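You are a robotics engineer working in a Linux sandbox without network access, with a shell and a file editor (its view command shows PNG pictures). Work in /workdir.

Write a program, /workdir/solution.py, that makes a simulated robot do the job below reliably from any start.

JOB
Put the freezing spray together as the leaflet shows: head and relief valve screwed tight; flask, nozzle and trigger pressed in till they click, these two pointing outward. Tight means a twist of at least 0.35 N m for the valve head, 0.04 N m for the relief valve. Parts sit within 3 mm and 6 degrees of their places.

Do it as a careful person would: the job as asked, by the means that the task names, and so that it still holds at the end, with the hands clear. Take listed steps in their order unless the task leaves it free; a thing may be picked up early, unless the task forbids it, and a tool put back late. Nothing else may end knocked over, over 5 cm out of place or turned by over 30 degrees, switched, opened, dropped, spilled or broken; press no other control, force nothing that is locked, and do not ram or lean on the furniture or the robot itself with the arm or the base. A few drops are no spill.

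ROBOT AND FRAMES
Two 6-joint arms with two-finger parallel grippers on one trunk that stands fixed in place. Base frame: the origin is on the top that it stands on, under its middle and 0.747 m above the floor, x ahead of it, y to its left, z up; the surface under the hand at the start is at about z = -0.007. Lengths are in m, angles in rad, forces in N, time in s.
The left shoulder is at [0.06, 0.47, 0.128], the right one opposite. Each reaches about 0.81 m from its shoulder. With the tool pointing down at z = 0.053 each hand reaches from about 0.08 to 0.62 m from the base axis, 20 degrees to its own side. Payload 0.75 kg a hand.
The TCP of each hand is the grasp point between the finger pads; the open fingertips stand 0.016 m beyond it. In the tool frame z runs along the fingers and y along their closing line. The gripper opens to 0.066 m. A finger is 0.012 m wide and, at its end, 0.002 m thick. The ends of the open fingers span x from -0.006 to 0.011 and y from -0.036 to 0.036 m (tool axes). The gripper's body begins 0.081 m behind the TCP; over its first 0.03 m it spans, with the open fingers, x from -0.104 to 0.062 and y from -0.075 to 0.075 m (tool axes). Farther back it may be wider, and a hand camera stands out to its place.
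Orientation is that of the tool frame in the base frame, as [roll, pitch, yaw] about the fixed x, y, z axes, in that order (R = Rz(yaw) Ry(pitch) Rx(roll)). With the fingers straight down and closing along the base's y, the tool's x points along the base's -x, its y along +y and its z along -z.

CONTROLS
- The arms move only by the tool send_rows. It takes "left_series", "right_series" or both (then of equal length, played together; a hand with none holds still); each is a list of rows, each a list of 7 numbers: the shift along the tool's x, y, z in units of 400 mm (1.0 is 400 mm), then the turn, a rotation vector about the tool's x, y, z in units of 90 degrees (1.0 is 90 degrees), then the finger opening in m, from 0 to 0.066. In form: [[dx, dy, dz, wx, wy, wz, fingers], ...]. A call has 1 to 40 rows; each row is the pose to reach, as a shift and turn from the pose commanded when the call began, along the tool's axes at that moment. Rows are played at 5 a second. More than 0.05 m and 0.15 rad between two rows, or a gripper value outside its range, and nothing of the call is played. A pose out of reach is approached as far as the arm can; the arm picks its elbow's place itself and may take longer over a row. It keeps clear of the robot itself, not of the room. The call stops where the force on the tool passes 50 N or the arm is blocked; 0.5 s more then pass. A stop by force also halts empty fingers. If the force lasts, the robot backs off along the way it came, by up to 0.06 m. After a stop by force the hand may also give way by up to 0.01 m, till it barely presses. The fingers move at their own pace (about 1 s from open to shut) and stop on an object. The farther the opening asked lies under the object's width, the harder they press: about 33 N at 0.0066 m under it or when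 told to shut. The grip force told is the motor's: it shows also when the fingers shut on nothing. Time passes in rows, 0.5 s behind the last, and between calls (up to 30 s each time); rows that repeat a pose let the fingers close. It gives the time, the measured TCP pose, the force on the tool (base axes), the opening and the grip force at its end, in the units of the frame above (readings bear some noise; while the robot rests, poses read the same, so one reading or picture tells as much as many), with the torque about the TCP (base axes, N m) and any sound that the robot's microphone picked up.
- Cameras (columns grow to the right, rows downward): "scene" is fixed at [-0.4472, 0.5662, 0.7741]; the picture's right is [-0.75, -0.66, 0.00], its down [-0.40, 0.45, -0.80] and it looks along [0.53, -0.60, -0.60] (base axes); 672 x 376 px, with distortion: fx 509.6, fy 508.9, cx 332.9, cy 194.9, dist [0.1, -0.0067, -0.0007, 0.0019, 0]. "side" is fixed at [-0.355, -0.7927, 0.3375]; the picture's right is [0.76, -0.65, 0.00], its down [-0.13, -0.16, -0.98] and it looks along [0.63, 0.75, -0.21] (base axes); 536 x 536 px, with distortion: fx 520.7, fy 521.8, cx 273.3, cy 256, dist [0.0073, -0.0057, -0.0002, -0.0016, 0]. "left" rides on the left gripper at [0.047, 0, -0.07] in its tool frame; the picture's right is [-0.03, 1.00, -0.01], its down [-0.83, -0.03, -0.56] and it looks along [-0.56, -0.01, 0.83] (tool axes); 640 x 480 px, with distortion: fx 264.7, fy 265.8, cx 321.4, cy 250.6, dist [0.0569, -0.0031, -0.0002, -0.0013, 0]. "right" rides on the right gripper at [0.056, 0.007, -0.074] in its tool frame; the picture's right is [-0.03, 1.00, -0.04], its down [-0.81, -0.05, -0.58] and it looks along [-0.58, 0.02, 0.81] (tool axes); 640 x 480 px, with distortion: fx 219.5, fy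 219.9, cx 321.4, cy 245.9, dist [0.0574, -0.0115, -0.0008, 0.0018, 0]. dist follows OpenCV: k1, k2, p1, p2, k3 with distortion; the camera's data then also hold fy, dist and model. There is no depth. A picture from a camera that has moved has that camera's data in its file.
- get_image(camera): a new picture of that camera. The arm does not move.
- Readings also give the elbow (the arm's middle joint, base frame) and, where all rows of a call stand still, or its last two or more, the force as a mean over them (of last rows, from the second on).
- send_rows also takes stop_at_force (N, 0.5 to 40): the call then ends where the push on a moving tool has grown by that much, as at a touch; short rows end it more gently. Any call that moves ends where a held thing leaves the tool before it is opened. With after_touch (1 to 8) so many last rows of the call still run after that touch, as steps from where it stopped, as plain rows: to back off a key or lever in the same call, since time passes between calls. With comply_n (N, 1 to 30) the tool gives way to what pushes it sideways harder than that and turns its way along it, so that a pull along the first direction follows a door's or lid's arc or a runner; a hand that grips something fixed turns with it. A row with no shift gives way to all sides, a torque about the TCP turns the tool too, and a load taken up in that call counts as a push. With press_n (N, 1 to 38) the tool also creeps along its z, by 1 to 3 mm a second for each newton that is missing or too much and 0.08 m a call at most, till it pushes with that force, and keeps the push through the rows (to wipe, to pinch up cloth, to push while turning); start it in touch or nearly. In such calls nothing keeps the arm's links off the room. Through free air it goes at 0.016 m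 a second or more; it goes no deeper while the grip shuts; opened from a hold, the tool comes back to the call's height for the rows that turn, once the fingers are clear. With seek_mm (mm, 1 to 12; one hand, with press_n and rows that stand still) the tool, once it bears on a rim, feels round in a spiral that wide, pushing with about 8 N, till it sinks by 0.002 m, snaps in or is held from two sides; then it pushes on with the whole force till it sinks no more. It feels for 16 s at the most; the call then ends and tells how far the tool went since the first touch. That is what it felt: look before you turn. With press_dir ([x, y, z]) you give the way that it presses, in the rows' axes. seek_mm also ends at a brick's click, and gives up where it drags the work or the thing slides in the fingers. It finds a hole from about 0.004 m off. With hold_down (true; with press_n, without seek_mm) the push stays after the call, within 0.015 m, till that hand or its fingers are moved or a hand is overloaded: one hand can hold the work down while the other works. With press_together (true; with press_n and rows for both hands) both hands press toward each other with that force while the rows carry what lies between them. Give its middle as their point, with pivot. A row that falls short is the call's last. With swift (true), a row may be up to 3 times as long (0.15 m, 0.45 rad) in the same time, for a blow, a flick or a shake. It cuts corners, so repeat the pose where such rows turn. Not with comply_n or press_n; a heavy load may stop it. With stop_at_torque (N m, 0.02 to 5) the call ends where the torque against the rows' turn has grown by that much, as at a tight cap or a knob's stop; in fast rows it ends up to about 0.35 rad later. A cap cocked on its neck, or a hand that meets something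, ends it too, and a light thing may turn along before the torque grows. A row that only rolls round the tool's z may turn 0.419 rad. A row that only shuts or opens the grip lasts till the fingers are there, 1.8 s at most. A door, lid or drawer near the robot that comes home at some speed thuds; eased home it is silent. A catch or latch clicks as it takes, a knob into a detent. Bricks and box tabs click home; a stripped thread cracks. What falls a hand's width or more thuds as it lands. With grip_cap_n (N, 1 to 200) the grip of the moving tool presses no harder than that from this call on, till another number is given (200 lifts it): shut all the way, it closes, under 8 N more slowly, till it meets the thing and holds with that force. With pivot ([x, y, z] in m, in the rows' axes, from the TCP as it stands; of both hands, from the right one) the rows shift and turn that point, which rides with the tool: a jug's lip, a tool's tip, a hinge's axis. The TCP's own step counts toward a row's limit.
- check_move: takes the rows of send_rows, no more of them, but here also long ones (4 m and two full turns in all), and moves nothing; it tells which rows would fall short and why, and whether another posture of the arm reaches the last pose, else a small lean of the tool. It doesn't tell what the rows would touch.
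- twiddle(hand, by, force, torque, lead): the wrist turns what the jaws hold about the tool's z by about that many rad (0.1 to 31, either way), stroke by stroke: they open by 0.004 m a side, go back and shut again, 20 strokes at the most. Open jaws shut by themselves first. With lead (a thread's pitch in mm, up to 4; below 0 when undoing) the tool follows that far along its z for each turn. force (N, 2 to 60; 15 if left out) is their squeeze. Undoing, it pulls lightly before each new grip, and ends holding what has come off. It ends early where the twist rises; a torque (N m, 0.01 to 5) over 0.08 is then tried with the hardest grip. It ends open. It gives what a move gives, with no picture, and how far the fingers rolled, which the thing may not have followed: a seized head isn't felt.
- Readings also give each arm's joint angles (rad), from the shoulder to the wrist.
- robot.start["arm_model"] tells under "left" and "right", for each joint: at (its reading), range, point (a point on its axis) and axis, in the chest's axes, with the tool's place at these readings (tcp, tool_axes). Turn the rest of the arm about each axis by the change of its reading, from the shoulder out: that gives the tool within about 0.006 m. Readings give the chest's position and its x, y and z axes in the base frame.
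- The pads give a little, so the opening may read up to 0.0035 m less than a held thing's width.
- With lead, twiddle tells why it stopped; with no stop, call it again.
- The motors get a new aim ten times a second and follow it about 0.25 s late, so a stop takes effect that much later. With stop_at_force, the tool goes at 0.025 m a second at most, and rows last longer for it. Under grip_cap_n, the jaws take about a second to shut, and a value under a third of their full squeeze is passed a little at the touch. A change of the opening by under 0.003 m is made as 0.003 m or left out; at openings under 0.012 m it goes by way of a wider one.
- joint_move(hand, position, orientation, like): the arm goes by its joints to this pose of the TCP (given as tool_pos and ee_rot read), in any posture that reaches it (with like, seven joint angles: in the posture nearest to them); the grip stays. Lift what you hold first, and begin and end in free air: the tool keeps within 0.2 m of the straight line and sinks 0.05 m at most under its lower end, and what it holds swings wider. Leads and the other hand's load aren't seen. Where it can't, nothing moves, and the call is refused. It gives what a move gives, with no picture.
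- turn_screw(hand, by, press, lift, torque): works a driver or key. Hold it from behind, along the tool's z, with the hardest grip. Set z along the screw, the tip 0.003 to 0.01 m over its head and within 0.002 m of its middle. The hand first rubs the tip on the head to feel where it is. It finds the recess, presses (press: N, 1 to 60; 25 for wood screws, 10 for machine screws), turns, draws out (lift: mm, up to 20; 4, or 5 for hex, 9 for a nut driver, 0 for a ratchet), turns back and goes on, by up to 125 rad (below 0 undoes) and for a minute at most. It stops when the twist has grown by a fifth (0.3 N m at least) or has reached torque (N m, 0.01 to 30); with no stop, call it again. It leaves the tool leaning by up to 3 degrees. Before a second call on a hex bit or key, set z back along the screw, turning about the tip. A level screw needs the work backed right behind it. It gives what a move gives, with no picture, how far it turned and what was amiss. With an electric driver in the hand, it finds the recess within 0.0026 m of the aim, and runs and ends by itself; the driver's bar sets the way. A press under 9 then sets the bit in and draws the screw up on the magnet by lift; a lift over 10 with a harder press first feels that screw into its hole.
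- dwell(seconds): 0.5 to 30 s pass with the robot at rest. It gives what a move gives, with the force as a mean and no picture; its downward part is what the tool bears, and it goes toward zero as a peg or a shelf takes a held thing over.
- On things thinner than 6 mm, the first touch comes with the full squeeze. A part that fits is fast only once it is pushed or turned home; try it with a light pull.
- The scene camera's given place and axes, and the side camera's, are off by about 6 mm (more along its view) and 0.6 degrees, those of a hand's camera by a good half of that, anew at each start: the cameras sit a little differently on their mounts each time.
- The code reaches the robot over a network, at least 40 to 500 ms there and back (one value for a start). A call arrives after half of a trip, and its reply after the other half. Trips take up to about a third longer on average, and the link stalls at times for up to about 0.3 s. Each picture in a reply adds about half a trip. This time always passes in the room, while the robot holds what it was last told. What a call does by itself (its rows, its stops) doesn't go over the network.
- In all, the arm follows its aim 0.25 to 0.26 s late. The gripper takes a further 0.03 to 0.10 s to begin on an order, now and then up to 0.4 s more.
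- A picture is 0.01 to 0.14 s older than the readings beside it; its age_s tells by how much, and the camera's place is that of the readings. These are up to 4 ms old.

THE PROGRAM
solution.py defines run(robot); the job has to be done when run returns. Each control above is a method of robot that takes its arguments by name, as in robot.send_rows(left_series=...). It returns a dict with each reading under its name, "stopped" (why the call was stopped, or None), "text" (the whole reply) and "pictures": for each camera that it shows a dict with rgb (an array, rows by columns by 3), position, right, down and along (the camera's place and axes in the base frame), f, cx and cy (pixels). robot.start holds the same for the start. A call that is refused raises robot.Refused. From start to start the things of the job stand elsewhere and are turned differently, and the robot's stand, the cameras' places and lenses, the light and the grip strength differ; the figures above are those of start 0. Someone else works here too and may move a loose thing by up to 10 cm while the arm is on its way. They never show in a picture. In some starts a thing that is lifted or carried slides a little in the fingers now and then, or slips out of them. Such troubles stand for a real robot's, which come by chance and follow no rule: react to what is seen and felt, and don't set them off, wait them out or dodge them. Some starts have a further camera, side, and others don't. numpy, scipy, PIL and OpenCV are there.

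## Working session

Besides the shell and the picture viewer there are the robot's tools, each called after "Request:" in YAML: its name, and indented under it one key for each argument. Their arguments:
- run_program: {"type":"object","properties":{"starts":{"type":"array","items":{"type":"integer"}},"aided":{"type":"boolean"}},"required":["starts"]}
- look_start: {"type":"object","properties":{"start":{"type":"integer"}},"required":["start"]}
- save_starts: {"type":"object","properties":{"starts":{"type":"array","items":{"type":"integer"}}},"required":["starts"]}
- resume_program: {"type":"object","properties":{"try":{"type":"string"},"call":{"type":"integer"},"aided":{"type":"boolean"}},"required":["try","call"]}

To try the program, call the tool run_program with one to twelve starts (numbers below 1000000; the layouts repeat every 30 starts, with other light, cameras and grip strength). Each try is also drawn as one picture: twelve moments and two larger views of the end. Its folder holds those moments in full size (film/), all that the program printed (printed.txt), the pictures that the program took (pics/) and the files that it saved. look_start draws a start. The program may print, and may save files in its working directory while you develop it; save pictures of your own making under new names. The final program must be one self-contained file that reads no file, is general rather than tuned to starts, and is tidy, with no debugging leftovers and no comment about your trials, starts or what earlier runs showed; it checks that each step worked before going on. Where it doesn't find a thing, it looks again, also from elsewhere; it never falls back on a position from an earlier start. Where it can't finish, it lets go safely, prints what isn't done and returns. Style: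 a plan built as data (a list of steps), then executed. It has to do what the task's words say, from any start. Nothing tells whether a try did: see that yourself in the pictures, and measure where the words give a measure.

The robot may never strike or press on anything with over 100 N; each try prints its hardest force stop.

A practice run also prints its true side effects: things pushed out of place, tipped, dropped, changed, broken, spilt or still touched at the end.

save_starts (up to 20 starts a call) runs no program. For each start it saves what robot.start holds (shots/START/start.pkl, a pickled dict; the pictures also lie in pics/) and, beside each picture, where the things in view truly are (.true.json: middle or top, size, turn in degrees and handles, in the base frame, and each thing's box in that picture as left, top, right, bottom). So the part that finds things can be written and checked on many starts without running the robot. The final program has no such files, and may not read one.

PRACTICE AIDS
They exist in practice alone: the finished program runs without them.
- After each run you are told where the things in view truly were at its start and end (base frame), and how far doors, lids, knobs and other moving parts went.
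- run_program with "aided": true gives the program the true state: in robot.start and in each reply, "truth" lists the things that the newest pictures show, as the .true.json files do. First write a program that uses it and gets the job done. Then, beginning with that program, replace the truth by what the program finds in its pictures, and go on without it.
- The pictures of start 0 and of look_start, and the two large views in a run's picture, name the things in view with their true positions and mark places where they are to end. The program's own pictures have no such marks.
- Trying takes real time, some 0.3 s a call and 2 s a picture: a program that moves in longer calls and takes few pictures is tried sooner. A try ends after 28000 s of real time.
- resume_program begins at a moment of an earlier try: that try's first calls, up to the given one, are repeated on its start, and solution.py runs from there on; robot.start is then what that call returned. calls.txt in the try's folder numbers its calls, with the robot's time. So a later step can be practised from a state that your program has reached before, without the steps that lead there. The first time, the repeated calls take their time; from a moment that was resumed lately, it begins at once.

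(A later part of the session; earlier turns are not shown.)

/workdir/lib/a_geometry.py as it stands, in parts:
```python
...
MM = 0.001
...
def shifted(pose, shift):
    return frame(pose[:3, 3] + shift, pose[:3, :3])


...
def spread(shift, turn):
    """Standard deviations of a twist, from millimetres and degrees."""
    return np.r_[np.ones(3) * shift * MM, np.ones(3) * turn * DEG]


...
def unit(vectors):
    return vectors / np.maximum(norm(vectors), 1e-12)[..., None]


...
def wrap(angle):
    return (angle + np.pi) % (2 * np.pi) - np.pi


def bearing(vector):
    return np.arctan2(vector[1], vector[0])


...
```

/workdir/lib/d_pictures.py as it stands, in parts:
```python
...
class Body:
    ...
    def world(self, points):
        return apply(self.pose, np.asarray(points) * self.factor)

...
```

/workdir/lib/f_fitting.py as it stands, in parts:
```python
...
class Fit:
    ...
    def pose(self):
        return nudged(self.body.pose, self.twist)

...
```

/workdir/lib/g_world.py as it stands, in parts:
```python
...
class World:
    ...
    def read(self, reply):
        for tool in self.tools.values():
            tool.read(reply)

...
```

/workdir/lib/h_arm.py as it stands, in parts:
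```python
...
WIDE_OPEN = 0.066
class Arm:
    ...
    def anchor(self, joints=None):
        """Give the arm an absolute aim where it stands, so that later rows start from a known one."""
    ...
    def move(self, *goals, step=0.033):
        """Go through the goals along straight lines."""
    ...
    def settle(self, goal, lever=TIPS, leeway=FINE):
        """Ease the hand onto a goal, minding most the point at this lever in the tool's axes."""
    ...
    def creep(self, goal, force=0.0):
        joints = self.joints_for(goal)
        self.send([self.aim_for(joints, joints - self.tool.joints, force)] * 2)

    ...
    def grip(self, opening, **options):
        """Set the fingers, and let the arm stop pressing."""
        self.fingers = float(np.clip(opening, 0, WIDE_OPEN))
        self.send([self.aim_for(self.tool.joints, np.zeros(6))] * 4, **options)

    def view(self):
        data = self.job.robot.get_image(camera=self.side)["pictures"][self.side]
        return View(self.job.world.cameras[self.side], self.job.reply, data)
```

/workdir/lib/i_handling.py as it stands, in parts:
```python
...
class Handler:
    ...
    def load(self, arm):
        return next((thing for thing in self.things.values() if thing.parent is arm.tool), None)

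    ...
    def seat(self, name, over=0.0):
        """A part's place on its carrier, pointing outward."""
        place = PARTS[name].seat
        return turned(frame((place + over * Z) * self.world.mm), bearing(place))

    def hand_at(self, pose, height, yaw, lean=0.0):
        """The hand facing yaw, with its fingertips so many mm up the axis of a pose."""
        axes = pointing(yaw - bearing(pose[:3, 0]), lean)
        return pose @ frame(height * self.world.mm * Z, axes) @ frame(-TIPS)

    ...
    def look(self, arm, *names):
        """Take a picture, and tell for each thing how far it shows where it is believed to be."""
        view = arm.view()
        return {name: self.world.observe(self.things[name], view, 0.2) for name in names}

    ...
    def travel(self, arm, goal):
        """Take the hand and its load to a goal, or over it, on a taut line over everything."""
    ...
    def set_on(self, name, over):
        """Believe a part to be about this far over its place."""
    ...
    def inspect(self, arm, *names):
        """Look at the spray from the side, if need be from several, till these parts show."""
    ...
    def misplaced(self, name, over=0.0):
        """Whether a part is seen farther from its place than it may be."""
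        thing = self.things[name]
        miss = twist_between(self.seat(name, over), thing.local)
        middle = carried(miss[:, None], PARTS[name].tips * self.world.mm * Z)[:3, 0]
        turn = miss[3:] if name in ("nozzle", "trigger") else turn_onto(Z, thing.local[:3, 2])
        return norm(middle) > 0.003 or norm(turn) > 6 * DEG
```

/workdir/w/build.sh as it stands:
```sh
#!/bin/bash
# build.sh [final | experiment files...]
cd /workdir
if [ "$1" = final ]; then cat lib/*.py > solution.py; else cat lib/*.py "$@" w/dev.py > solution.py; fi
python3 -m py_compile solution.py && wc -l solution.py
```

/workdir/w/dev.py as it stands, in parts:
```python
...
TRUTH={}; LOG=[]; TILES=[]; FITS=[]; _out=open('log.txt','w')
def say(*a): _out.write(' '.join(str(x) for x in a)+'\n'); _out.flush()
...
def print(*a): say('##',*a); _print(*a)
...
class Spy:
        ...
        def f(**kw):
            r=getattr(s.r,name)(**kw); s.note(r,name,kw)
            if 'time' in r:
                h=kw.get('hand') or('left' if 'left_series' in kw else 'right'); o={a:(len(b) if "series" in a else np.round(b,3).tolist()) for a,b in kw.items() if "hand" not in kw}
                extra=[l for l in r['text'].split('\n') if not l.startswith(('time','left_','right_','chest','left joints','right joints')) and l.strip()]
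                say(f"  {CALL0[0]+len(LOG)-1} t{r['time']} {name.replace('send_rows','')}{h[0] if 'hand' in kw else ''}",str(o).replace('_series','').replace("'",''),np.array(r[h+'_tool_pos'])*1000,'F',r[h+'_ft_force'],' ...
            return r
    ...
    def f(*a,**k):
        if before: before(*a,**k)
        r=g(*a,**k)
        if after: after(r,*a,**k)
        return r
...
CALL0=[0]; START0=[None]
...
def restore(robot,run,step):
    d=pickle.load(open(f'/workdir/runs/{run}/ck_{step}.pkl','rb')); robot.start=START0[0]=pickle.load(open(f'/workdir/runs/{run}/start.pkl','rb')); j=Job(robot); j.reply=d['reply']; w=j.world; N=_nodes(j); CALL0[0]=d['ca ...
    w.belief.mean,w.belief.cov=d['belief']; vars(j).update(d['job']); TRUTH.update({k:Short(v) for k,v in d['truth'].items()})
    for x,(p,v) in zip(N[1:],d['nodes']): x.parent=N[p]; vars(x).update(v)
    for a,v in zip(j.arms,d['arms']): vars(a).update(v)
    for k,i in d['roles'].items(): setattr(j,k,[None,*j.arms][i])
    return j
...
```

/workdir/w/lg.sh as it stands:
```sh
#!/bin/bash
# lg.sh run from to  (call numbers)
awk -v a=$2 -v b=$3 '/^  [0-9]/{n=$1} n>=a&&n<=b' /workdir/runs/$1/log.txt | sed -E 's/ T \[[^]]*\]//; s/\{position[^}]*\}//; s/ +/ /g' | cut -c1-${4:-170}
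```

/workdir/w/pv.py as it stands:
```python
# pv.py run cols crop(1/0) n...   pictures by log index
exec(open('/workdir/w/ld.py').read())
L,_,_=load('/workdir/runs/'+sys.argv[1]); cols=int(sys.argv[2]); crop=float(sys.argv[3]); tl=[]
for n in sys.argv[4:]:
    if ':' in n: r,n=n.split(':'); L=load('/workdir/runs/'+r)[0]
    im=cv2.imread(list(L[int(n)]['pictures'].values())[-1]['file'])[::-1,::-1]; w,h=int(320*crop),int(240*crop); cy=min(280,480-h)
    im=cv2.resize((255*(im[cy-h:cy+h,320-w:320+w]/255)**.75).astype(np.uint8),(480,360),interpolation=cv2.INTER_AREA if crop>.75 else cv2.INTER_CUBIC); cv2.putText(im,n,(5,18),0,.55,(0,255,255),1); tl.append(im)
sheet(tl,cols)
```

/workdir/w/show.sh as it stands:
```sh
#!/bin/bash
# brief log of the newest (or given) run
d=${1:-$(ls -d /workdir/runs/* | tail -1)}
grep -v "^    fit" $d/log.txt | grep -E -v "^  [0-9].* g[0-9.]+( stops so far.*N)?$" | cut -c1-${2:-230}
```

```bash
cd /workdir && cat lib/c_shapes.py; export OMP_NUM_THREADS=1 OPENBLAS_NUM_THREADS=1; python3 w/pv.py 038_start7 3 0.7 141 146 149 038_start1:163 038_start1:174 038_start1:176 2>&1 | tail -3; grep -n "fit 1[5-9].* ring\|fit 2[0-3].* ring" runs/038_start1/log.txt | cut -c1-120
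```

```text
# ---------------------------------------------------------------- the things (mm)
# Each has its origin at the foot of its axis. Solids called "rough" only hide and hinder.

PEG_OFFSET = 16.9
RESTS = {"ring": (-75, -31, 15.9), "valve": (-5, -35, 8), "tube": (-50.3, 40, 11.85),
         "nozzle": (55.3, -35.1, 30), "trigger": (55.3, 40, 58)}


def peg(colour, x):
    return Lathe(colour, [(0, 36.5), (6.35, 36.5), (6.35, 39.2), (3.35, 39.2), (3.35, 47.3),
                          (1.9, 48.75), (0, 48.75)], (x, 0, 0))


SHAPES = {
    "foot": Shape(
        Lathe("black", [(0, 0), (49.45, 0), (49.45, 4.6), (30.6, 8), (30.6, 25.9), (24.2, 25.9),
                        (24.2, 8), (0, 8)], creases=(4, 5))),
    "flask": Shape(
        Lathe("mirror", [(0, 0), (22.4, 0), (23.9, 2.3), (23.9, 102), (0, 104)]),
        Lathe("steel", [(0, 103.5), (23.9, 103.5), (22.8, 104.9), (16.85, 104.9),
                        (16.85, 125.2), (14.2, 127), (13, 127), (11.8, 125.8), (11.8, 105),
                        (0, 105)], creases=(7,))),
    "sleeve": Shape(
        Lathe("blue", [(24.6, 0), (27.65, 0), (27.65, 75), (24.6, 75)], creases=(2, 3),
              hollow=True)),
    "ring": Shape(
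        Lathe("orange", [(17.45, 0), (23.3, 0), (23.3, 4.5), (17.45, 4.5)], hollow=True)),
    "tube": Shape(
        Lathe("brass", [(0, 0), (3, 0), (3, 92.7), (15.1, 92.7), (15.1, 95.2), (6.4, 95.2),
                        (6.4, 105), (0, 105)], creases=(6,))),
    "head": Shape(
        Lathe("black", [(0, 0), (25.5, 0), (25.8, 36.5), (0, 36.5)], creases=(2,)),
        peg("brass", PEG_OFFSET), peg("red", -PEG_OFFSET),
        Lathe("steel", [(0, 36.5), (2.9, 36.5), (2.9, 43.1), (1.9, 44.1), (0, 44.1)])),
    "valve": Shape(
        Lathe("rough", [(0, 0), (6.45, 0), (6.45, 12.8), (8.8, 12.8), (8.8, 26.9), (0, 26.9)]),
        rod("green", 7.4, 27.2, 30.8)),
    "nozzle": Shape(
        rod("brass", 6.8, 0, 20.8), rod("brass", 2.7, 19.8, 30.4),
        Lathe("brass", [(0, 2), (2.7, 2), (2.7, 48.1), (4.7, 48.1), (4.7, 56.8), (1.5, 64.3),
                        (0, 64.3)], (0, 0, 32.4), X)),
    "trigger": Shape(
        rod("red", 6.9, 0, 22),
        prism("red", [(2, 13.7), (20.2, 13.7), (20.9, 21.2), (2, 21.2)], 11.3),
        prism("red", [(17.2, 13.7), (20.9, 21.2), (25.9, 15.5), (38.5, -50), (33.7, -50)], 11.3)),
    "stand": Shape(
        box("white", (-110, 110), (-65, 65), (0, 8)),
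        rod("white", 15.9, 7, 104.3, (-50.3, 40, 0)),
        rod("white", 6, 7, 30, (55.3, -35.1, 0)), rod("white", 6, 7, 58, (55.3, 40, 0)),
        box("white", (92.7, 98.2), (-43.2, -27), (7, 59.8)),
        *(box("white", (x - 3.8, x + 3.8), (-56.8, -7.6), (7, 15.9)) for x in (-86.8, -62.6))),
}

SQUASHED = {
    "foot": Shape(oval("black", (49.45, 34.6), (0, 4.6)),
                  oval("rough", (30.6, 21.4), (4, 25.9))),
    "ring": Shape(oval("orange", (25.5, 19.8), (0, 4.5), 0.94)),
}

TRUNK_SHAPE = Shape(rod("rough", 52, 0, 45), rod("rough", 40, 0, 112),
                    *(rod("rough", 19, 0, 150 + 40 * i, (-13 * i, 0, 0)) for i in range(6)))
SHOULDER_SHAPE = Shape(rod("rough", 70, -128, 0))

FINGER_SECTIONS = [((-1.3, 8.6), (-0.1, 1.55), 16.8), ((-16.2, 16.6), (4.05, 20), -24),
                   ((-26, 28), (6.5, 25), -49), ((-26, 29), (7, 30), -85)]


@lru_cache(maxsize=None)
def gripper_shape(opening):
    """The hand in its tool frame, at an opening in mm."""
    fingers = [Block(colour, [(x, side * (y + opening / 2), z)
                              for xs, ys, z in FINGER_SECTIONS[i:i + 2] for x in xs for y in ys])
               for side in (-1, 1) for i, colour in enumerate(("black", "rough", "rough"))]
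    return Shape(*fingers, box("rough", (-40, 40), (-75, 75), (-160, -81)),
                 box("rough", (-125, -40), (-25, 25), (-160, -85)))
    im=cv2.imread(list(L[int(n)]['pictures'].values())[-1]['file'])[::-1,::-1]; w,h=int(320*crop),int(240*crop); cy=min(280,480-h)
                  ~~~~~~~~~~~~~~~~~~~~~~~~~~~~~~~~~~~~^^^^
IndexError: list index out of range
191:    fit 156r ring sup1.00 seen0.82 len313 m1.7 [-0.5  0.5  0.9  0.2  0.9 -4.2]
193:    fit 158r ring sup0.58 seen0.83 len329 m4.0 [-0.9  0.2  1.5 -0.4 -5.4 -0.6]
196:    fit 160r ring sup0.46 seen0.85 len341 m3.4 [0.2 0.1 1.  1.7 5.  0.4]
197:    fit 160r ring sup0.99 seen0.79 len321 m2.2 [-1.   0.4 -2.2  6.6 20.5  1.4]
203:    fit 163r ring sup1.00 seen0.79 len299 m5.0 [-1.7  0.5 -2.9 -3.3 -3.7  0.7]
220:    fit 177r ring sup0.88 seen0.62 len178 m5.5 [ 0.6  0.1 11.  -2.9 31.7  0. ]
225:    fit 179r ring sup0.87 seen0.66 len352 m1.1 [-0.1 -0.3 -0.2 -1.   0.2  0.2]
256:    fit 206r ring sup0.90 seen0.61 len171 m5.5 [ 0.7  0.1 10.9 -2.6 32.1  0. ]
265:    fit 211r ring sup0.99 seen0.35 len272 m0.9 [-0.4 -0.7 -0.9 -0.4  0.2  0.1]
267:    fit 213r ring sup0.99 seen0.59 len414 m1.7 [ 0.4 -0.1 -0.3 -0.4  1.  -0.1]
274:    fit 220r ring sup0.91 seen0.63 len413 m0.6 [-0.2 -0.4 -0.2 -0.  -0.1  0. ]
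279:    fit 225r ring sup0.61 seen0.85 len305 m3.0 [ 0.3 -0.8  0.9 -1.3 -5.3  0.2]
281:    fit 227r ring sup0.05 seen0.79 len301 m2.2 [ 1.1 -0.2 -1.   0.1  1.  -0.1]
282:    fit 227r ring sup0.30 seen0.99 len298 m4.6 [ -0.9  -0.  -15.9  -1.1 -26.6   4. ]
```

```bash
cd /workdir && export OMP_NUM_THREADS=1 OPENBLAS_NUM_THREADS=1; python3 w/pv.py 038_start7 3 0.6 141 146 149 038_start1:160 038_start1:163 038_start1:177 2>&1 | tail -3; w/lg.sh 038_start1 152 206 130 | grep -v "fit.*\(foot\|flask\|sleeve\)"
```

```text
 152 t216.3 {right: 2} [ 134.5 -115.4 27.8] F [0.9, 7.4, -5.7] op61.1 g0.2
 153 t217.3 {right: 2} [ 134.5 -115.4 27.8] F [1.3, 8.0, -6.6] op61.1 g0.1
 154 t218.3 {right: 2} [ 134.5 -115.3 28.2] F [1.1, 5.5, -7.4] op61.1 g0.1
 155 t219.7 {right: 4} [ 134.5 -114.6 28.7] F [1.8, 8.3, -1.4] op37.0 g0.1
 fit 156r ring sup1.00 seen0.82 len313 m1.7 [-0.5 0.5 0.9 0.2 0.9 -4.2]
 157 t221.8 {right: 6} [ 133.8 -114.1 52.6] F [-0.3, 0.8, -8.9] op37.0 g0.0
 fit 158r ring sup0.58 seen0.83 len329 m4.0 [-0.9 0.2 1.5 -0.4 -5.4 -0.6]
in hand ring swing -98 [ 0.3 -0.1 -2.1] [-5.6 -0.3] op -8.3
 159 t228.8 {right: 30} [120.3 -53.4 163. ] F [-3.3, -15.2, -5.2] op37.0 g0.4
 fit 160r ring sup0.46 seen0.85 len341 m3.4 [0.2 0.1 1. 1.7 5. 0.4]
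 fit 160r ring sup0.99 seen0.79 len321 m2.2 [-1. 0.4 -2.2 6.6 20.5 1.4]
 161 t232.8 {right: 13} [115.5 9.9 237.7] F [2.0, 30.4, 11.5] op37.0 g0.0
 162 t234.8 {right: 7} [113. 9.2 151. ] F [-0.1, 4.5, 5.8] op37.0 g0.1
 fit 163r ring sup1.00 seen0.79 len299 m5.0 [-1.7 0.5 -2.9 -3.3 -3.7 0.7]
 164 t236.4 {right: 3} [115.6 8.4 150.5] F [1.0, 17.2, 0.2] op37.0 g0.7
 165 t237.4 {right: 2} [115.8 7.5 150.4] F [0.6, -6.9, -6.4] op37.0 g0.0
 166 t238.4 {right: 2} [115.7 7.6 150.2] F [-0.4, -9.3, -0.3] op37.0 g0.4
 167 t239.4 {right: 2} [115.7 7.6 150.2] F [-1.1, -8.6, -1.2] op37.0 g0.1
 168 t240.4 {right: 2} [115.6 7.6 149. ] F [-0.5, -15.1, -2.9] op37.0 g0.1
 169 t241.4 {right: 2} [115.6 7.6 148.9] F [0.3, -9.8, 1.1] op37.0 g0.1
 170 t242.8 {right: 4} [115.8 7.4 149.7] F [-1.1, -12.5, -6.6] op41.9 g0.0
 171 t244.2 {right: 4} [116. 7.4 149.7] F [0.2, 3.6, 0.5] op46.9 g0.0
 172 t246.0 {right: 6} [114.9 8. 133.6] F [-0.7, 3.1, 5.5] op46.9 g0.2
 173 t247.4 {right: 4} [115.2 8.2 133.7] F [0.3, -1.4, -1.4] op61.1 g0.1
 174 t250.0 {right: 10} [116.4 7.5 227.4] F [-1.4, -24.1, -11.0] op61.1 g0.1
 175 t254.2 {right: 18} [107.2 -81.5 173.6] F [1.9, 17.0, 3.2] op61.1 g0.1
 176 t255.6 {right: 4} [107.9 -81.6 173.1] F [-1.4, -4.8, -4.3] op66.0 g0.0
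 fit 177r ring sup0.88 seen0.62 len178 m5.5 [ 0.6 0.1 11. -2.9 31.7 0. ]
 178 t258.0 {right: 6} [119.4 12.6 173. ] F [-2.3, -21.0, -6.5] op66.0 g0.2
 fit 179r ring sup0.87 seen0.66 len352 m1.1 [-0.1 -0.3 -0.2 -1. 0.2 0.2]
 180 t260.0 {right: 4} [119.6 13.3 176. ] F [-1.9, -13.8, -6.5] op37.0 g0.0
 181 t261.2 {right: 3} [119.6 11.1 167.7] F [3.4, 24.6, 4.3] op37.0 g0.0
 182 t262.2 {right: 2} [119.5 10.4 168.6] F [0.1, -3.1, -8.1] op37.0 g0.0
 183 t263.2 {right: 2} [119.6 11.5 166.6] F [4.4, 21.6, 4.4] op37.0 g0.0
 184 t264.2 {right: 2} [119.9 11.5 165.1] F [3.0, 21.2, 5.2] op37.0 g0.2
 185 t265.2 {right: 2} [119.8 11.3 162.3] F [3.8, 22.0, 4.4] op37.0 g0.0
 186 t266.2 {right: 2} [117.9 11.4 160.5] F [3.5, 19.9, 3.7] op37.0 g0.0
 187 t267.2 {right: 2} [118.6 11. 157.9] F [2.1, 21.3, 4.5] op37.0 g0.1
 188 t268.2 {right: 2} [118.6 11.3 156.6] F [2.7, 20.3, 4.0] op37.0 g0.0
 189 t269.1 {right: 2} [119.4 9.9 151.8] F [-1.9, -8.1, -5.6] op37.0 g0.0
 190 t270.1 {right: 2} [119.8 10.5 148.9] F [1.4, 5.0, 6.0] op37.0 g0.1
 191 t271.1 {right: 2} [120.1 10.9 147.6] F [1.5, 2.7, 5.8] op37.0 g0.1
 192 t272.1 {right: 2} [120. 11.3 146.9] F [1.5, 2.4, 6.8] op37.0 g0.0
 193 t273.1 {right: 2} [119.5 10.6 143.5] F [0.9, 2.2, 6.2] op37.0 g0.1
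 194 t274.1 {right: 2} [119.8 11.3 142. ] F [0.7, 2.7, 6.1] op37.0 g0.0
 195 t275.1 {right: 2} [119.7 10.9 140.4] F [3.1, 7.7, 3.5] op37.0 g0.1
 196 t276.1 {right: 2} [119.7 11.1 138.3] F [1.8, 3.1, 5.8] op37.0 g0.1
 197 t277.1 {right: 2} [119.6 11.4 137.3] F [0.5, 2.6, 5.0] op37.0 g0.1
 198 t278.1 {right: 2} [119.8 11.2 135.6] F [0.3, 2.9, 6.6] op37.0 g0.1
 199 t279.1 {right: 2} [119.6 10.5 132.9] F [1.4, 3.9, 6.4] op37.0 g0.1
 200 t280.1 {right: 2} [119.5 11.2 132.2] F [0.5, -1.2, 6.6] op37.0 g0.0
 201 t281.1 {right: 2} [119.9 10.8 130.8] F [-0.7, -8.6, 4.2] op37.0 g0.1
sink left -2.7 False
 202 t282.5 {right: 4} [120.2 11.5 140.3] F [-0.7, 1.1, -8.3] op37.0 g0.1
 203 t283.9 {right: 4} [120.5 12.5 161.7] F [0.9, 4.0, -6.8] op37.0 g0.0
 204 t285.7 {right: 6} [106. -81.3 174.9] F [2.6, 17.3, 3.8] op37.0 g0.1
 205 t287.1 {right: 4} [106.1 -81.3 174.8] F [-0.5, 3.2, -0.5] op66.0 g0.0
 fit 206r ring sup0.90 seen0.61 len171 m5.5 [ 0.7 0.1 10.9 -2.6 32.1 0. ]
true ring[-0.7 1.9 21.6]y112t0
## Setback (lay the seal ring round the neck): the ring has not gone home
== None recover call 206 real 380 k 0.971
```

View /workdir/w/a.png

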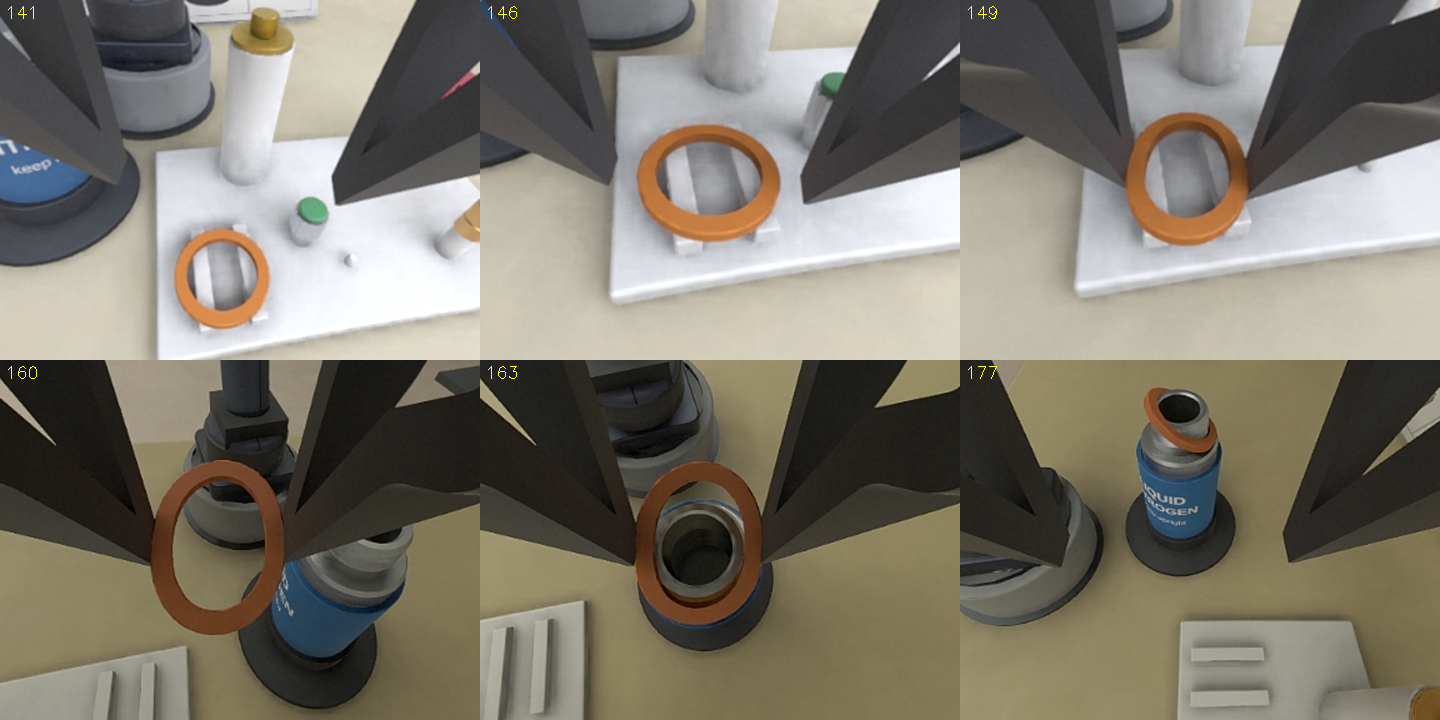

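```bash
cd /workdir && cat lib/e_belief.py | sed -n 1,220p; python3 - <<'EOF'
import pickle,numpy as np
np.set_printoptions(precision=1,suppress=True,linewidth=200)
for run,h,I in(('038_start0','left',(256,257,258,259,265,266,267,269,275,284,300,340,500,640)),('038_start7','right',(281,282,283,284,285,291,293,296,300,310,330,350,366))):
    L=pickle.load(open(f'/workdir/runs/{run}/log.pkl','rb'))
    for i in I:
        if 'time' in L[i]: print(i,np.array(L[i][h+'_joint angles'])*1000,np.array(L[i][h+'_tool_pos'])*1000,L[i][h+'_ft_force'],L[i][h+'_opening'])
L=pickle.load(open(f'/workdir/runs/038_start1/log.pkl','rb'))
print([(i,t['centre'],t['top_z'],t['size']) for i in (155,157,159,161,162,164,168,170) for t in L[i].get('truth',[]) if t['name']=='seal ring'])
EOF
```

```text
# ---------------------------------------------------------------- what is known, and how well

class Belief:
    """A Kalman filter over small corrections to poses, joint readings and the things' size."""

    def __init__(self):
        self.mean, self.cov = np.zeros(0), np.zeros((0, 0))

    def add(self, sigmas):
        slots = len(self.mean) + np.arange(len(sigmas))
        self.mean, self.cov = (np.pad(v, (0, len(sigmas))) for v in (self.mean, self.cov))
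        self.loosen(slots, sigmas)
        return slots

    def copy(self):
        return self.mean.copy(), self.cov.copy()

    def restore(self, copy):
        self.mean, self.cov = copy[0].copy(), copy[1].copy()

    def loosen(self, slots, sigmas):
        self.cov[slots, slots] += np.square(sigmas)

    def fade(self, slots, keep, sigmas):
        """Keep only this share of what is known about some corrections."""
        self.mean[slots] *= keep
        self.cov[slots] *= keep
        self.cov[:, slots] *= keep
        self.loosen(slots, np.sqrt(1 - keep ** 2) * sigmas)

    def update(self, slopes, prior, information, pull):
        gain = self.cov @ slopes.T @ np.linalg.inv(np.eye(len(pull)) + information @ prior)
        self.mean += gain @ pull
        self.cov -= gain @ information @ slopes @ self.cov
        self.cov = (self.cov + self.cov.T) / 2


class Node:
    """An uncertain frame that rides on another one, or on the base frame."""

    def __init__(self, belief, parent=None, nominal=np.eye(4), sigmas=np.zeros(6)):
        self.belief, self.slots = belief, belief.add(sigmas)
        self.parent, self.nominal = parent, nominal

    def put(self, parent, nominal, sigmas):
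        self.parent, self.nominal = parent, nominal
        self.belief.fade(self.slots, 0, sigmas)

    def loosen(self, sigmas):
        self.belief.loosen(self.slots, sigmas)

    def tie(self, local, sigmas):
        """Take it as known, to within these sigmas, that the frame lies here on its parent."""
        slopes, information = self.local_slopes(), np.diag(sigmas ** -2.0)
        self.belief.update(slopes, slopes @ self.belief.cov @ slopes.T, information,
                           information @ twist_between(self.local, local))

    @property
    def local(self):
        return nudged(self.nominal, self.belief.mean[self.slots])

    @property
    def pose(self):
        return self.parent.pose @ self.local if self.parent else self.local

    def local_slopes(self):
        return np.eye(len(self.belief.mean))[self.slots]

    def slopes(self):
        """This frame's twist for each unit of each correction."""
        if not self.parent:
            return self.local_slopes()
        turn = self.parent.pose[:3, :3]
        return (carried(self.parent.slopes(), turn @ self.local[:3, 3])
                + np.kron(np.eye(2), turn) @ self.local_slopes())


JOINTS = [0, 1, 3, 4, 5, 6]


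class Linkage:
    """An arm's kinematics as the motors know them."""

    def __init__(self, model, chest):
        self.rest, self.limits, points, axes = (np.array(model[key], float)[JOINTS]
                                                for key in ("at", "range", "point", "axis"))
        self.points, self.axes = points + chest, unit(axes)
        turn = Rotation.from_matrix(np.transpose(model["tool_axes"])).as_matrix()
        self.tool = frame(np.add(model["tcp"], chest), turn)

    def forward(self, joints):
        """The tool's pose, and its twist for each unit of each joint."""
        pose, points, axes = np.eye(4), [], []
        for point, axis, angle in zip(self.points, self.axes, joints - self.rest):
            points.append(apply(pose, point))
            axes.append(pose[:3, :3] @ axis)
            turn = rot(axis * angle)
            pose = pose @ frame(point - turn @ point, turn)
        pose = pose @ self.tool
        return pose, np.c_[np.cross(axes, pose[:3, 3] - points), axes].T

    def solve(self, goal, joints):
        """The joint angles near the given ones that reach the goal; None if there are none."""
        for _ in range(40):
            pose, slopes = self.forward(joints)
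            miss = twist_between(pose, goal)
            if norm(miss) < 1e-6:
                inside = (joints > self.limits[:, 0] + 0.03) & (joints < self.limits[:, 1] - 0.03)
                return joints if inside.all() else None
            step = np.linalg.solve(slopes.T @ slopes + 1e-5 * np.eye(6), slopes.T @ miss)
            joints = joints + step * min(1, 0.4 / abs(step).max())
        return None


class Tool(Node):
    """Where a hand truly is: its reading, corrected for the errors of the arm."""

    DRIFT = spread(0.7, 0.17)

    def __init__(self, belief, side, start):
        self.side = side
        self.linkage = Linkage(start["arm_model"][side], start["chest position"])
        self.shoulder = self.linkage.points[0]
        mount = Node(belief, None, frame(self.shoulder), spread(8, 0.4))
        super().__init__(belief, mount, sigmas=self.DRIFT)
        self.errors = belief.add([0.03] * 6 + [0.02] * 2)
        self.joints = self.linkage.rest
        self.read(start)

    def read(self, reply):
        joints = np.array(reply[self.side + "_joint angles"])[JOINTS]
        self.belief.fade(self.slots, np.exp(-norm(joints - self.joints)), self.DRIFT)
        self.joints, self.opening = joints, reply[self.side + "_opening"]
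        self.stated = frame(reply[self.side + "_tool_pos"],
                            Rotation.from_euler("xyz", reply[self.side + "_ee_rot"]).as_matrix())
        pose, self.jacobian = self.linkage.forward(joints)
        self.rounding = inverse(pose) @ self.stated

    @staticmethod
    def error_model(jacobian):
        """Each joint is off by a constant; shoulder and elbow also bend with their lever."""
        return np.c_[np.eye(6), np.diag(jacobian[2])[:, 1:3]]

    def true_joints(self):
        return self.joints + self.error_model(self.jacobian) @ self.belief.mean[self.errors]

    @property
    def local(self):
        pose = self.linkage.forward(self.true_joints())[0] @ self.rounding
        return nudged(shifted(pose, -self.shoulder), self.belief.mean[self.slots])

    def local_slopes(self):
        slopes = super().local_slopes()
        jacobian = self.linkage.forward(self.true_joints())[1]
        slopes[:, self.errors] = jacobian @ self.error_model(self.jacobian)
        return slopes

    def joints_for(self, goal):
        """The joint readings at which the hand truly is at the goal; None if out of reach."""
        goal = nudged(inverse(self.parent.pose) @ goal, -self.belief.mean[self.slots])
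        ahead = bearing(goal[:3, 3] - 0.2 * goal[:3, 2])
        roll = wrap(ahead - bearing(goal[:3, 1]) + np.pi / 2)
        sense, tilt = self.linkage.axes[0, 2], np.arctan2(norm(goal[:2, 2]), -goal[2, 2])
        guess = np.array([sense * ahead, 0, 1.6 + 0.7 * tilt, 0, 1.5 - 1.7 * tilt, sense * roll])
        joints = self.linkage.solve(shifted(goal, self.shoulder) @ inverse(self.rounding), guess)
        if joints is None:
            return None
        errors = self.error_model(self.linkage.forward(joints)[1])
        return joints - errors @ self.belief.mean[self.errors]

    def body(self, pose=None, opening=None):
        opening = self.opening if opening is None else opening
        return Body(gripper_shape(round(opening / MM, 1)), self.pose if pose is None else pose)
256 [ 1421.   438.     0.  2349.     7. -1138.   -52.] [133.6  -8.8  77.3] [0.2, -0.9, -7.5] 0.066
257 [ 1421.   438.     0.  2349.     3. -1136.   -54.] [133.4  -8.8  77. ] [-0.2, -6.1, -4.4] 0.052
258 [ 1419.   436.     0.  2349.     2. -1129.   -54.] [133.2  -8.9  76.4] [-1.4, 5.6, 15.1] 0.052
259 [ 1419.   436.     0.  2347.     2. -1127.   -54.] [133.3  -9.   76.2] [-0.8, 4.0, 14.2] 0.052
265 [ 1419.   436.     0.  2347.     2. -1126.   -54.] [133.3  -9.   76. ] [-0.3, 4.2, 14.9] 0.0516
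266 [ 1419.   450.     0.  2347.    -3. -1112.   -52.] [133.3  -8.2  67.2] [-1.9, -0.7, 8.0] 0.0512
267 [ 1417.   450.     0.  2346.    -5. -1110.   -52.] [133.3  -8.7  66.4] [0.7, 3.5, 11.8] 0.0512
269 [ 1417.   447.     0.  2346.    -5. -1114.   -49.] [133.4  -9.   69.7] [0.2, -2.0, 9.3] 0.0508
275 [ 1415.   450.     0.  2347.    -5. -1114.   -51.] [133.4  -8.5  67.5] [0.6, -2.2, 8.0] 0.0508
284 [ 1417.   454.     0.  2349.    -5. -1112.   -51.] [133.1  -7.7  64.9] [-0.9, -1.0, 6.4] 0.0504
300 [ 1417.   457.     0.  2349.    -5. -1107.   -51.] [133.   -7.3  62.4] [-0.8, -1.2, 8.5] 0.0504
340 [ 1417.   459.     0.  2351.    -5. -1107.   -49.] [132.5  -6.8  61.3] [-1.0, -1.5, 7.0] 0.0504
500 [ 1419.   459.     0.  2347.    -9. -1107.   -61.] [131.4  -7.9  61.9] [-0.3, -8.6, 3.5] 0.0504
640 [ 1417.   459.     0.  2349.    -5. -1105.   -51.] [132.7  -7.1  60.5] [0.5, -5.4, 2.7] 0.0504
281 [ 1510.   354.     0.  2573.    14. -1312.    -3.] [ 88.3 -47.8  86.7] [-0.7, -2.1, 4.3] 0.0635
282 [ 1510.   354.     0.  2573.    14. -1312.    -3.] [ 88.3 -47.8  86.7] [0.3, -2.4, 4.8] 0.0635
283 [ 1508.   330.     0.  2573.    10. -1285.    -9.] [ 88.4 -47.2  91.7] [0.4, 0.6, -13.9] 0.0484
284 [ 1508.   314.     0.  2574.    10. -1216.    -9.] [ 88.3 -47.6  84.2] [-1.0, 1.7, -2.2] 0.0484
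285 [ 1508.   312.     0.  2574.    10. -1211.   -10.] [ 88.3 -47.6  83.9] [-1.1, 2.7, 0.3] 0.0484
291 [ 1508.   312.     0.  2574.    10. -1210.   -10.] [ 88.3 -47.6  83.9] [0.0, 3.0, 1.0] 0.0484
293 [ 1508.   312.     0.  2574.    10. -1210.   -10.] [ 88.3 -47.6  83.9] [0.2, 2.8, -0.4] 0.0484
296 [ 1508.   312.     0.  2574.    10. -1210.   -10.] [ 88.3 -47.6  84.1] [-0.5, 3.1, 1.9] 0.0484
300 [ 1508.   311.     0.  2574.    10. -1210.   -12.] [ 88.4 -47.7  84.2] [-0.4, 0.9, -0.4] 0.0484
310 [ 1508.   307.     0.  2574.    10. -1210.   -12.] [ 88.5 -47.7  86. ] [-0.1, 1.0, 2.2] 0.0484
330 [ 1508.   307.     0.  2574.    10. -1210.   -10.] [ 88.7 -47.8  86. ] [-0.1, 0.6, 4.0] 0.0484
350 [ 1506.   307.     0.  2574.    10. -1208.   -12.] [ 89.5 -47.6  85.8] [1.2, 0.0, 2.3] 0.0484
366 [ 1508.   267.     0.  2574.    14. -1152.   -19.] [ 89.  -47.2  91.4] [0.0, 0.9, -12.9] 0.066Traceback (most recent call last):
  File "<stdin>", line 8, in <module>
KeyError: 'size'
```

```bash
cd /workdir && w/lg.sh 038_start7 258 266 520 | grep -v fit; w/lg.sh 038_start7 360 368 200 | grep -v fit; python3 - <<'EOF'
import pickle,numpy as np
np.set_printoptions(precision=1,suppress=True,linewidth=200)
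L=pickle.load(open(f'/workdir/runs/038_start1/log.pkl','rb'))
print([(i,{k:v for k,v in t.items() if k not in('name','box','boxes')}) for i in (157,) for t in L[i].get('truth',[]) if t['name']=='seal ring'])
print([(i,t['centre'],t['top_z']) for i in (155,157,159,161,162,164,168,170) for t in L[i].get('truth',[]) if t['name']=='seal ring'])
print({k:np.array(v).round(3).tolist() for k,v in L[0]['arm_model']['left'].items() if k!='note'})
L=pickle.load(open(f'/workdir/runs/038_start7/log.pkl','rb'))
print([k for k in L[261]]); print(L[366]['left_joint angles'],L[351]['left_joint angles'])
EOF
```

```text
 258 t379.1 {right: 10} [ 180.5 -376.3 220.3] F [5.9, 6.7, 4.9] op63.5 g0.1
 259 t380.6 {right: 4} [ 181.1 -376.8 220.2] F [0.2, 3.2, 5.5] op63.5 g0.1
 260 t384.1 joint_mover {} [ 80.7 -167.7 202.9] F [0.1, 2.2, 5.8] op63.5 g0.0
 261 t385.6 {right: 6} [ 81. -149.3 94.1] F [0.3, -3.9, 10.6] op63.5 g0.1 right hand out of reach, approached as far as the arm can: row 4 (row 4: the arm would meet the robot's body; short by 0.01 m and 0.0 rad)
 263 t388.1 {right: 5} [ 86.1 -104.1 91.2] F [-0.2, -7.1, 9.4] op63.5 g0.1
 264 t389.2 {right: 2} [ 84.4 -103.6 91.4] F [-2.7, -4.4, 8.3] op63.5 g0.0
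 265 t390.3 {right: 2} [ 84.8 -104.1 89.9] F [-3.3, -3.6, 10.1] op63.5 g0.1
 266 t391.4 {right: 2} [ 85.2 -103.5 90.2] F [1.8, -6.3, 6.6] op63.5 g0.0
 360 t577.1 {left: 2} [101. -41.2 168.4] F [-1.3, 16.0, -3.8] op63.9 g0.1
 361 t578.2 {left: 2} [100.4 -41.2 167.2] F [-2.3, 20.5, -6.6] op63.9 g0.1
 363 t580.8 {left: 6} [101.2 -41.5 132.2] F [1.7, -12.5, 6.0] op63.9 g0.0
 364 t582.3 {left: 4, grip_cap_n: 200} [100.2 -41.7 132.1] F [1.9, -20.4, 7.4] op46.8 g32.9
 365 t586.0 {left: 15} [100.5 -46.1 131.9] F [-3.1, 24.0, 0.0] op46.8 g32.9
turn head 12 17
 366 t587.6 {left: 4} [101.3 -46.4 132.3] F [-0.5, 8.0, -3.8] op65.7 g0.1
true
## Setback (turn the pegs clear of the holding hand): the left arm does not reach
== None recover call 366 real 1123 k 0.934
 367 t588.5 joint_movel {} [101.3 -46.4 132.3] F [0.3, 8.0, -4.5] op65.7 g0.1
 368 t590.0 {left: 4, grip_cap_n: 200} [101.3 -46.4 132.3] F [-0.7, 8.0, -4.5] op65.7 g0.0
== 9 face call 368 real 1124 k 0.934
true
## Setback (turn the pegs clear of the holding hand): the left arm does not reach
== None recover call 368 real 1124 k 0.934
[(157, {'centre': [0.138, -0.111, 0.038], 'corners': [[0.155, -0.125, 0.043], [0.156, -0.1, 0.041], [0.124, -0.094, 0.035], [0.123, -0.124, 0.036]], 'top_z': 0.047})]
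[(155, [0.139, -0.112, 0.015], 0.017), (157, [0.138, -0.111, 0.038], 0.047), (159, [0.125, -0.052, 0.144], 0.155), (161, [0.122, 0.012, 0.222], 0.242), (162, [0.121, 0.011, 0.135], 0.146), (164, [0.124, 0.011, 0.133], 0.144), (168, [0.124, 0.01, 0.131], 0.143), (170, [0.123, 0.01, 0.121], 0.134)]Traceback (most recent call last):
  File "<stdin>", line 6, in <module>
numpy._core._exceptions._UFuncOutputCastingError: Cannot cast ufunc 'multiply' output from dtype('float64') to dtype('bool') with casting rule 'same_kind'
```

```bash
cd /workdir && cat w/ed.py; cat > w/x1.py <<'EOF'

def ringtruth():
    t=TRUTH['seal ring']; f=TRUTH['spray flask']; o=np.r_[f['centre'][:2],f['foot_top_z'][1]]
    say('RING',(np.array(t['corners'])-o).round(4).ravel()*1000,'top',round((t['top_z']-o[2])*1000))
def run(robot):
    now=robot.start; j=restore(robot,'038_start1',4); CALL0[0]=176
    j.reply=now; j.world.read(now); arm=j.worker; arm.fingers=WIDE_OPEN; arm.anchor()
    j.set_on('ring',0); say(j.inspect(arm,'ring')); ringtruth()
    thing=j.things['ring']; seat=j.seat('ring'); mm=j.world.mm
    for attempt_ in range(2):
        b=bearing(thing.pose[:3,2])+np.pi/2
        yaw=min((b,b+np.pi),key=lambda y:abs(wrap(y-arm.inward)))
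        goal=lambda:j.hand_at(thing.parent.pose@seat,4.5,yaw)
        j.travel(arm,shifted(goal(),.036*Z)); j.look(arm,*j.mounted,'ring')
        arm.grip(36.5*mm)
        arm.settle(shifted(goal(),.028*Z)); j.look(arm,*j.mounted,'ring'); arm.settle(shifted(goal(),.026*Z))
        for h in (22,19,16,12,8,4,0):
            arm.creep(shifted(goal(),h*MM*Z)); say('h',h,(arm.pose-goal())[:3,3]*1000); ringtruth()
            if h in(19,12,0): arm.view()
        arm.move(shifted(arm.pose,.03*Z),step=.008)
        j.set_on('ring',0); say(j.inspect(arm,'ring')); ringtruth()
        if not j.misplaced('ring'): break
EOF
w/build.sh w/x1.py
```

```text
def ed(p,*pairs):
    p='/workdir/'+p; s=open(p).read()
    for a,b in zip(pairs[::2],pairs[1::2]):
        assert s.count(a)==1,(s.count(a),a)
        s=s.replace(a,b)
    open(p,'w').write(s)
def meth(p,name,new):
    """replace a whole method"""
    import re
    p='/workdir/'+p; s=open(p).read(); assert s.count(f'    def {name}(')==1,name
    i=s.index(f'    def {name}('); m=re.compile(r'\n\n+(?=    [d@#]|[^ \n])').search(s,i); j=m.start()+1 if m else len(s)
    open(p,'w').write(s[:i]+new.strip('\n')+'\n'+s[j:] if new else s[:i]+s[j+1:])
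2001 solution.py
```

Request:
resume_program:
  try: "038_start1"
  call: 176
  aided: true

```text
start 1: the program ran to its end; ended at 307 s after 50 calls; force stops 0; side effects: none; picture: runs/039_start1/film.png
truly, at the start (base frame, m): spray foot middle [0.159, 0.143, 0.011], turned -103.0 degrees; insulating sleeve middle [0.232, 0.305, 0.034], turned -83.0 degrees; seal ring middle [0.138, -0.112, 0.015]; dip tube middle [0.205, -0.143, 0.061], turned 33.0 degrees; spray flask middle [0.318, 0.161, 0.06], turned -113.0 degrees; valve head middle [0.161, 0.309, 0.022], turned -108.0 degrees; relief valve middle [0.134, -0.172, 0.021], turned 35.0 degrees; spray nozzle middle [0.115, -0.262, 0.045], turned -98.0 degrees; spray trigger middle [0.189, -0.259, 0.041], turned 82.0 degrees; leaflet middle [0.47, 0.034, 0.128], turned -98.0 degrees; spray parts stand middle [0.16, -0.186, 0.048], turned -98.0 degrees; drying beads tub middle [0.427, -0.572, 0.035], turned -159.0 degrees
truly, at the end (base frame, m): spray foot middle [0.121, 0.01, 0.011], turned -109.0 degrees; insulating sleeve middle [0.121, 0.01, 0.06], turned -38.0 degrees; seal ring middle [0.123, 0.011, 0.121]; dip tube middle [0.205, -0.144, 0.061], turned 33.0 degrees; spray flask middle [0.121, 0.01, 0.068], turned -112.0 degrees; valve head middle [0.161, 0.309, 0.022], turned -108.0 degrees; relief valve middle [0.134, -0.172, 0.021], turned 35.0 degrees; spray nozzle middle [0.115, -0.262, 0.045], turned -98.0 degrees; spray trigger middle [0.189, -0.259, 0.041], turned 82.0 degrees; spray parts stand middle [0.16, -0.186, 0.048], turned -98.0 degrees; leaflet middle [0.47, 0.034, 0.128], turned -98.0 degrees
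51 calls, 68 s, cpu 4 s
```

```bash
cd /workdir && w/show.sh runs/039_start1 150 | head -20; ls runs/039_start1/pics | tail -14; python3 - <<'EOF'
import cv2,glob,numpy as np
F=sorted(glob.glob('/workdir/runs/039_start1/pics/*_right.png'))[-13:][:6]
tl=[cv2.resize(cv2.imread(f)[::-1,::-1][190:370,200:440],(480,360),interpolation=cv2.INTER_CUBIC) for f in F]
cv2.imwrite('/workdir/w/a.png',np.vstack([np.hstack(tl[:3]),np.hstack(tl[3:])]))
EOF
```

```text
set()
RING [ 13. -17. -13.  17.  14. -17. -12.  16.  -3. -11. -15.  -1.] top 5
h 22 [ 0.8  0.4 21.4]
RING [ 13. -17. -13.  17.  14. -17. -12.  16.  -3. -11. -15.  -1.] top 5
h 19 [-0.1  0.8 19.4]
RING [ 13. -17. -13.  17.  14. -17. -12.  16.  -3. -11. -15.  -1.] top 5
h 16 [-0.6 -0.3 16.7]
RING [ 24.  -8.  -1.   8.  20.   2. -16.   9.   6.  -5. -21.   1.] top 7
h 12 [-1.5  0.4 14.8]
RING [ 23.  -7.   2.  15.  18.   1. -17.  10.   3.  -6. -20.   5.] top 6
h 8 [-1.5  0.9 12.7]
RING [ 23.  -7.   0.  15.  18.  -1. -16.  10.   3.  -6. -20.   4.] top 5
h 4 [-1.4  0.6  9.2]
RING [ 24.  -7.  -4.   8.  21.  -2. -17.  11.   2.  -5. -20.   4.] top 5
h 0 [-0.2  0.8  3.1]
RING [ 21.  -5. -16.   5.  22. -13. -16.  10.  -1.  -4. -19.  -2.] top 4
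set()
RING [ 21.  -5. -16.   4.  22. -13. -16.  10.  -2.  -4. -19.  -2.] top 5
h 22 [-0.4  0.7 22.2]
RING [ 21.  -5. -16.   4.  22. -13. -16.  10.  -1.  -4. -19.  -2.] top 5
233_right.json
233_right.png
236_right.json
236_right.png
239_right.json
239_right.png
247_right.json
247_right.png
250_right.json
250_right.png
255_right.json
255_right.png
259_right.json
259_right.png
```

View /workdir/w/a.png

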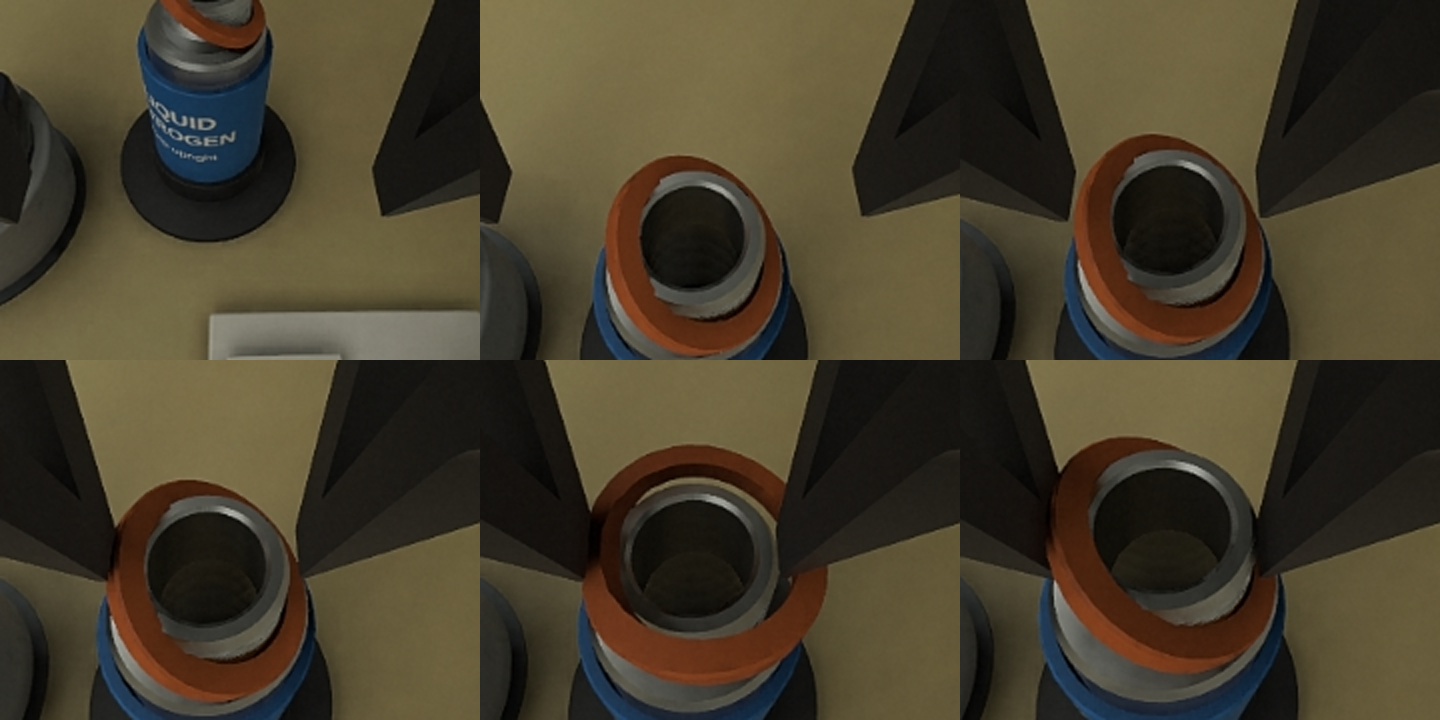

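```bash
cd /workdir && cat > w/x1.py <<'EOF'

def ringtruth():
    t=TRUTH['seal ring']; f=TRUTH['spray flask']; o=np.r_[f['centre'][:2],f['foot_top_z'][1]]
    say('RING',(np.array(t['corners'])-o).round(4).ravel()*1000,'top',round((t['top_z']-o[2])*1000),f)
def run(robot):
    now=robot.start; j=restore(robot,'038_start1',4); CALL0[0]=176
    j.reply=now; j.world.read(now); arm=j.worker; arm.fingers=WIDE_OPEN; arm.anchor()
    j.set_on('ring',0); say(j.inspect(arm,'ring')); ringtruth()
    thing=j.things['ring']; seat=j.seat('ring'); mm=j.world.mm
    for attempt_ in range(1):
        high=-unit(thing.pose[:3,2]*[1,1,0])
        b=bearing(high)+np.pi/2
        yaw=min((b,b+np.pi),key=lambda y:abs(wrap(y-arm.inward)))
        goal=lambda r,z:shifted(j.hand_at(thing.parent.pose,z,yaw),r*mm*high)
        j.travel(arm,goal(0,145)); j.look(arm,*j.mounted,'ring')
        arm.grip(0)
        arm.settle(goal(0,135)); j.look(arm,*j.mounted,'ring'); arm.settle(goal(4,128.3),leeway=spread(.6,1))
        for r in (8,11,14,17,19):
            arm.settle(goal(r,128.3),leeway=spread(.7,1)); say('r',r,(arm.pose-goal(r,128.3))[:3,3]*1000); ringtruth()
            arm.view()
        arm.move(shifted(arm.pose,.03*Z),step=.008)
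        j.set_on('ring',0); say(j.inspect(arm,'ring')); ringtruth()
        if not j.misplaced('ring'): break
EOF
w/build.sh w/x1.py
cat > w/last.py <<'EOF'
# last.py run side count skip
import cv2,glob,numpy as np,sys,os
F=sorted(glob.glob(f'/workdir/runs/{sys.argv[1]}/pics/*_{sys.argv[2]}.png'),key=lambda f:int(os.path.basename(f).split('_')[0]))[-int(sys.argv[3]):][:6]
tl=[cv2.resize(cv2.imread(f)[::-1,::-1][140:380,160:480],(400,300),interpolation=cv2.INTER_CUBIC) for f in F]
cv2.imwrite('/workdir/w/a.png',np.vstack([np.hstack(tl[:3]),np.hstack(tl[3:])]))
EOF
```

```text
2002 solution.py
```

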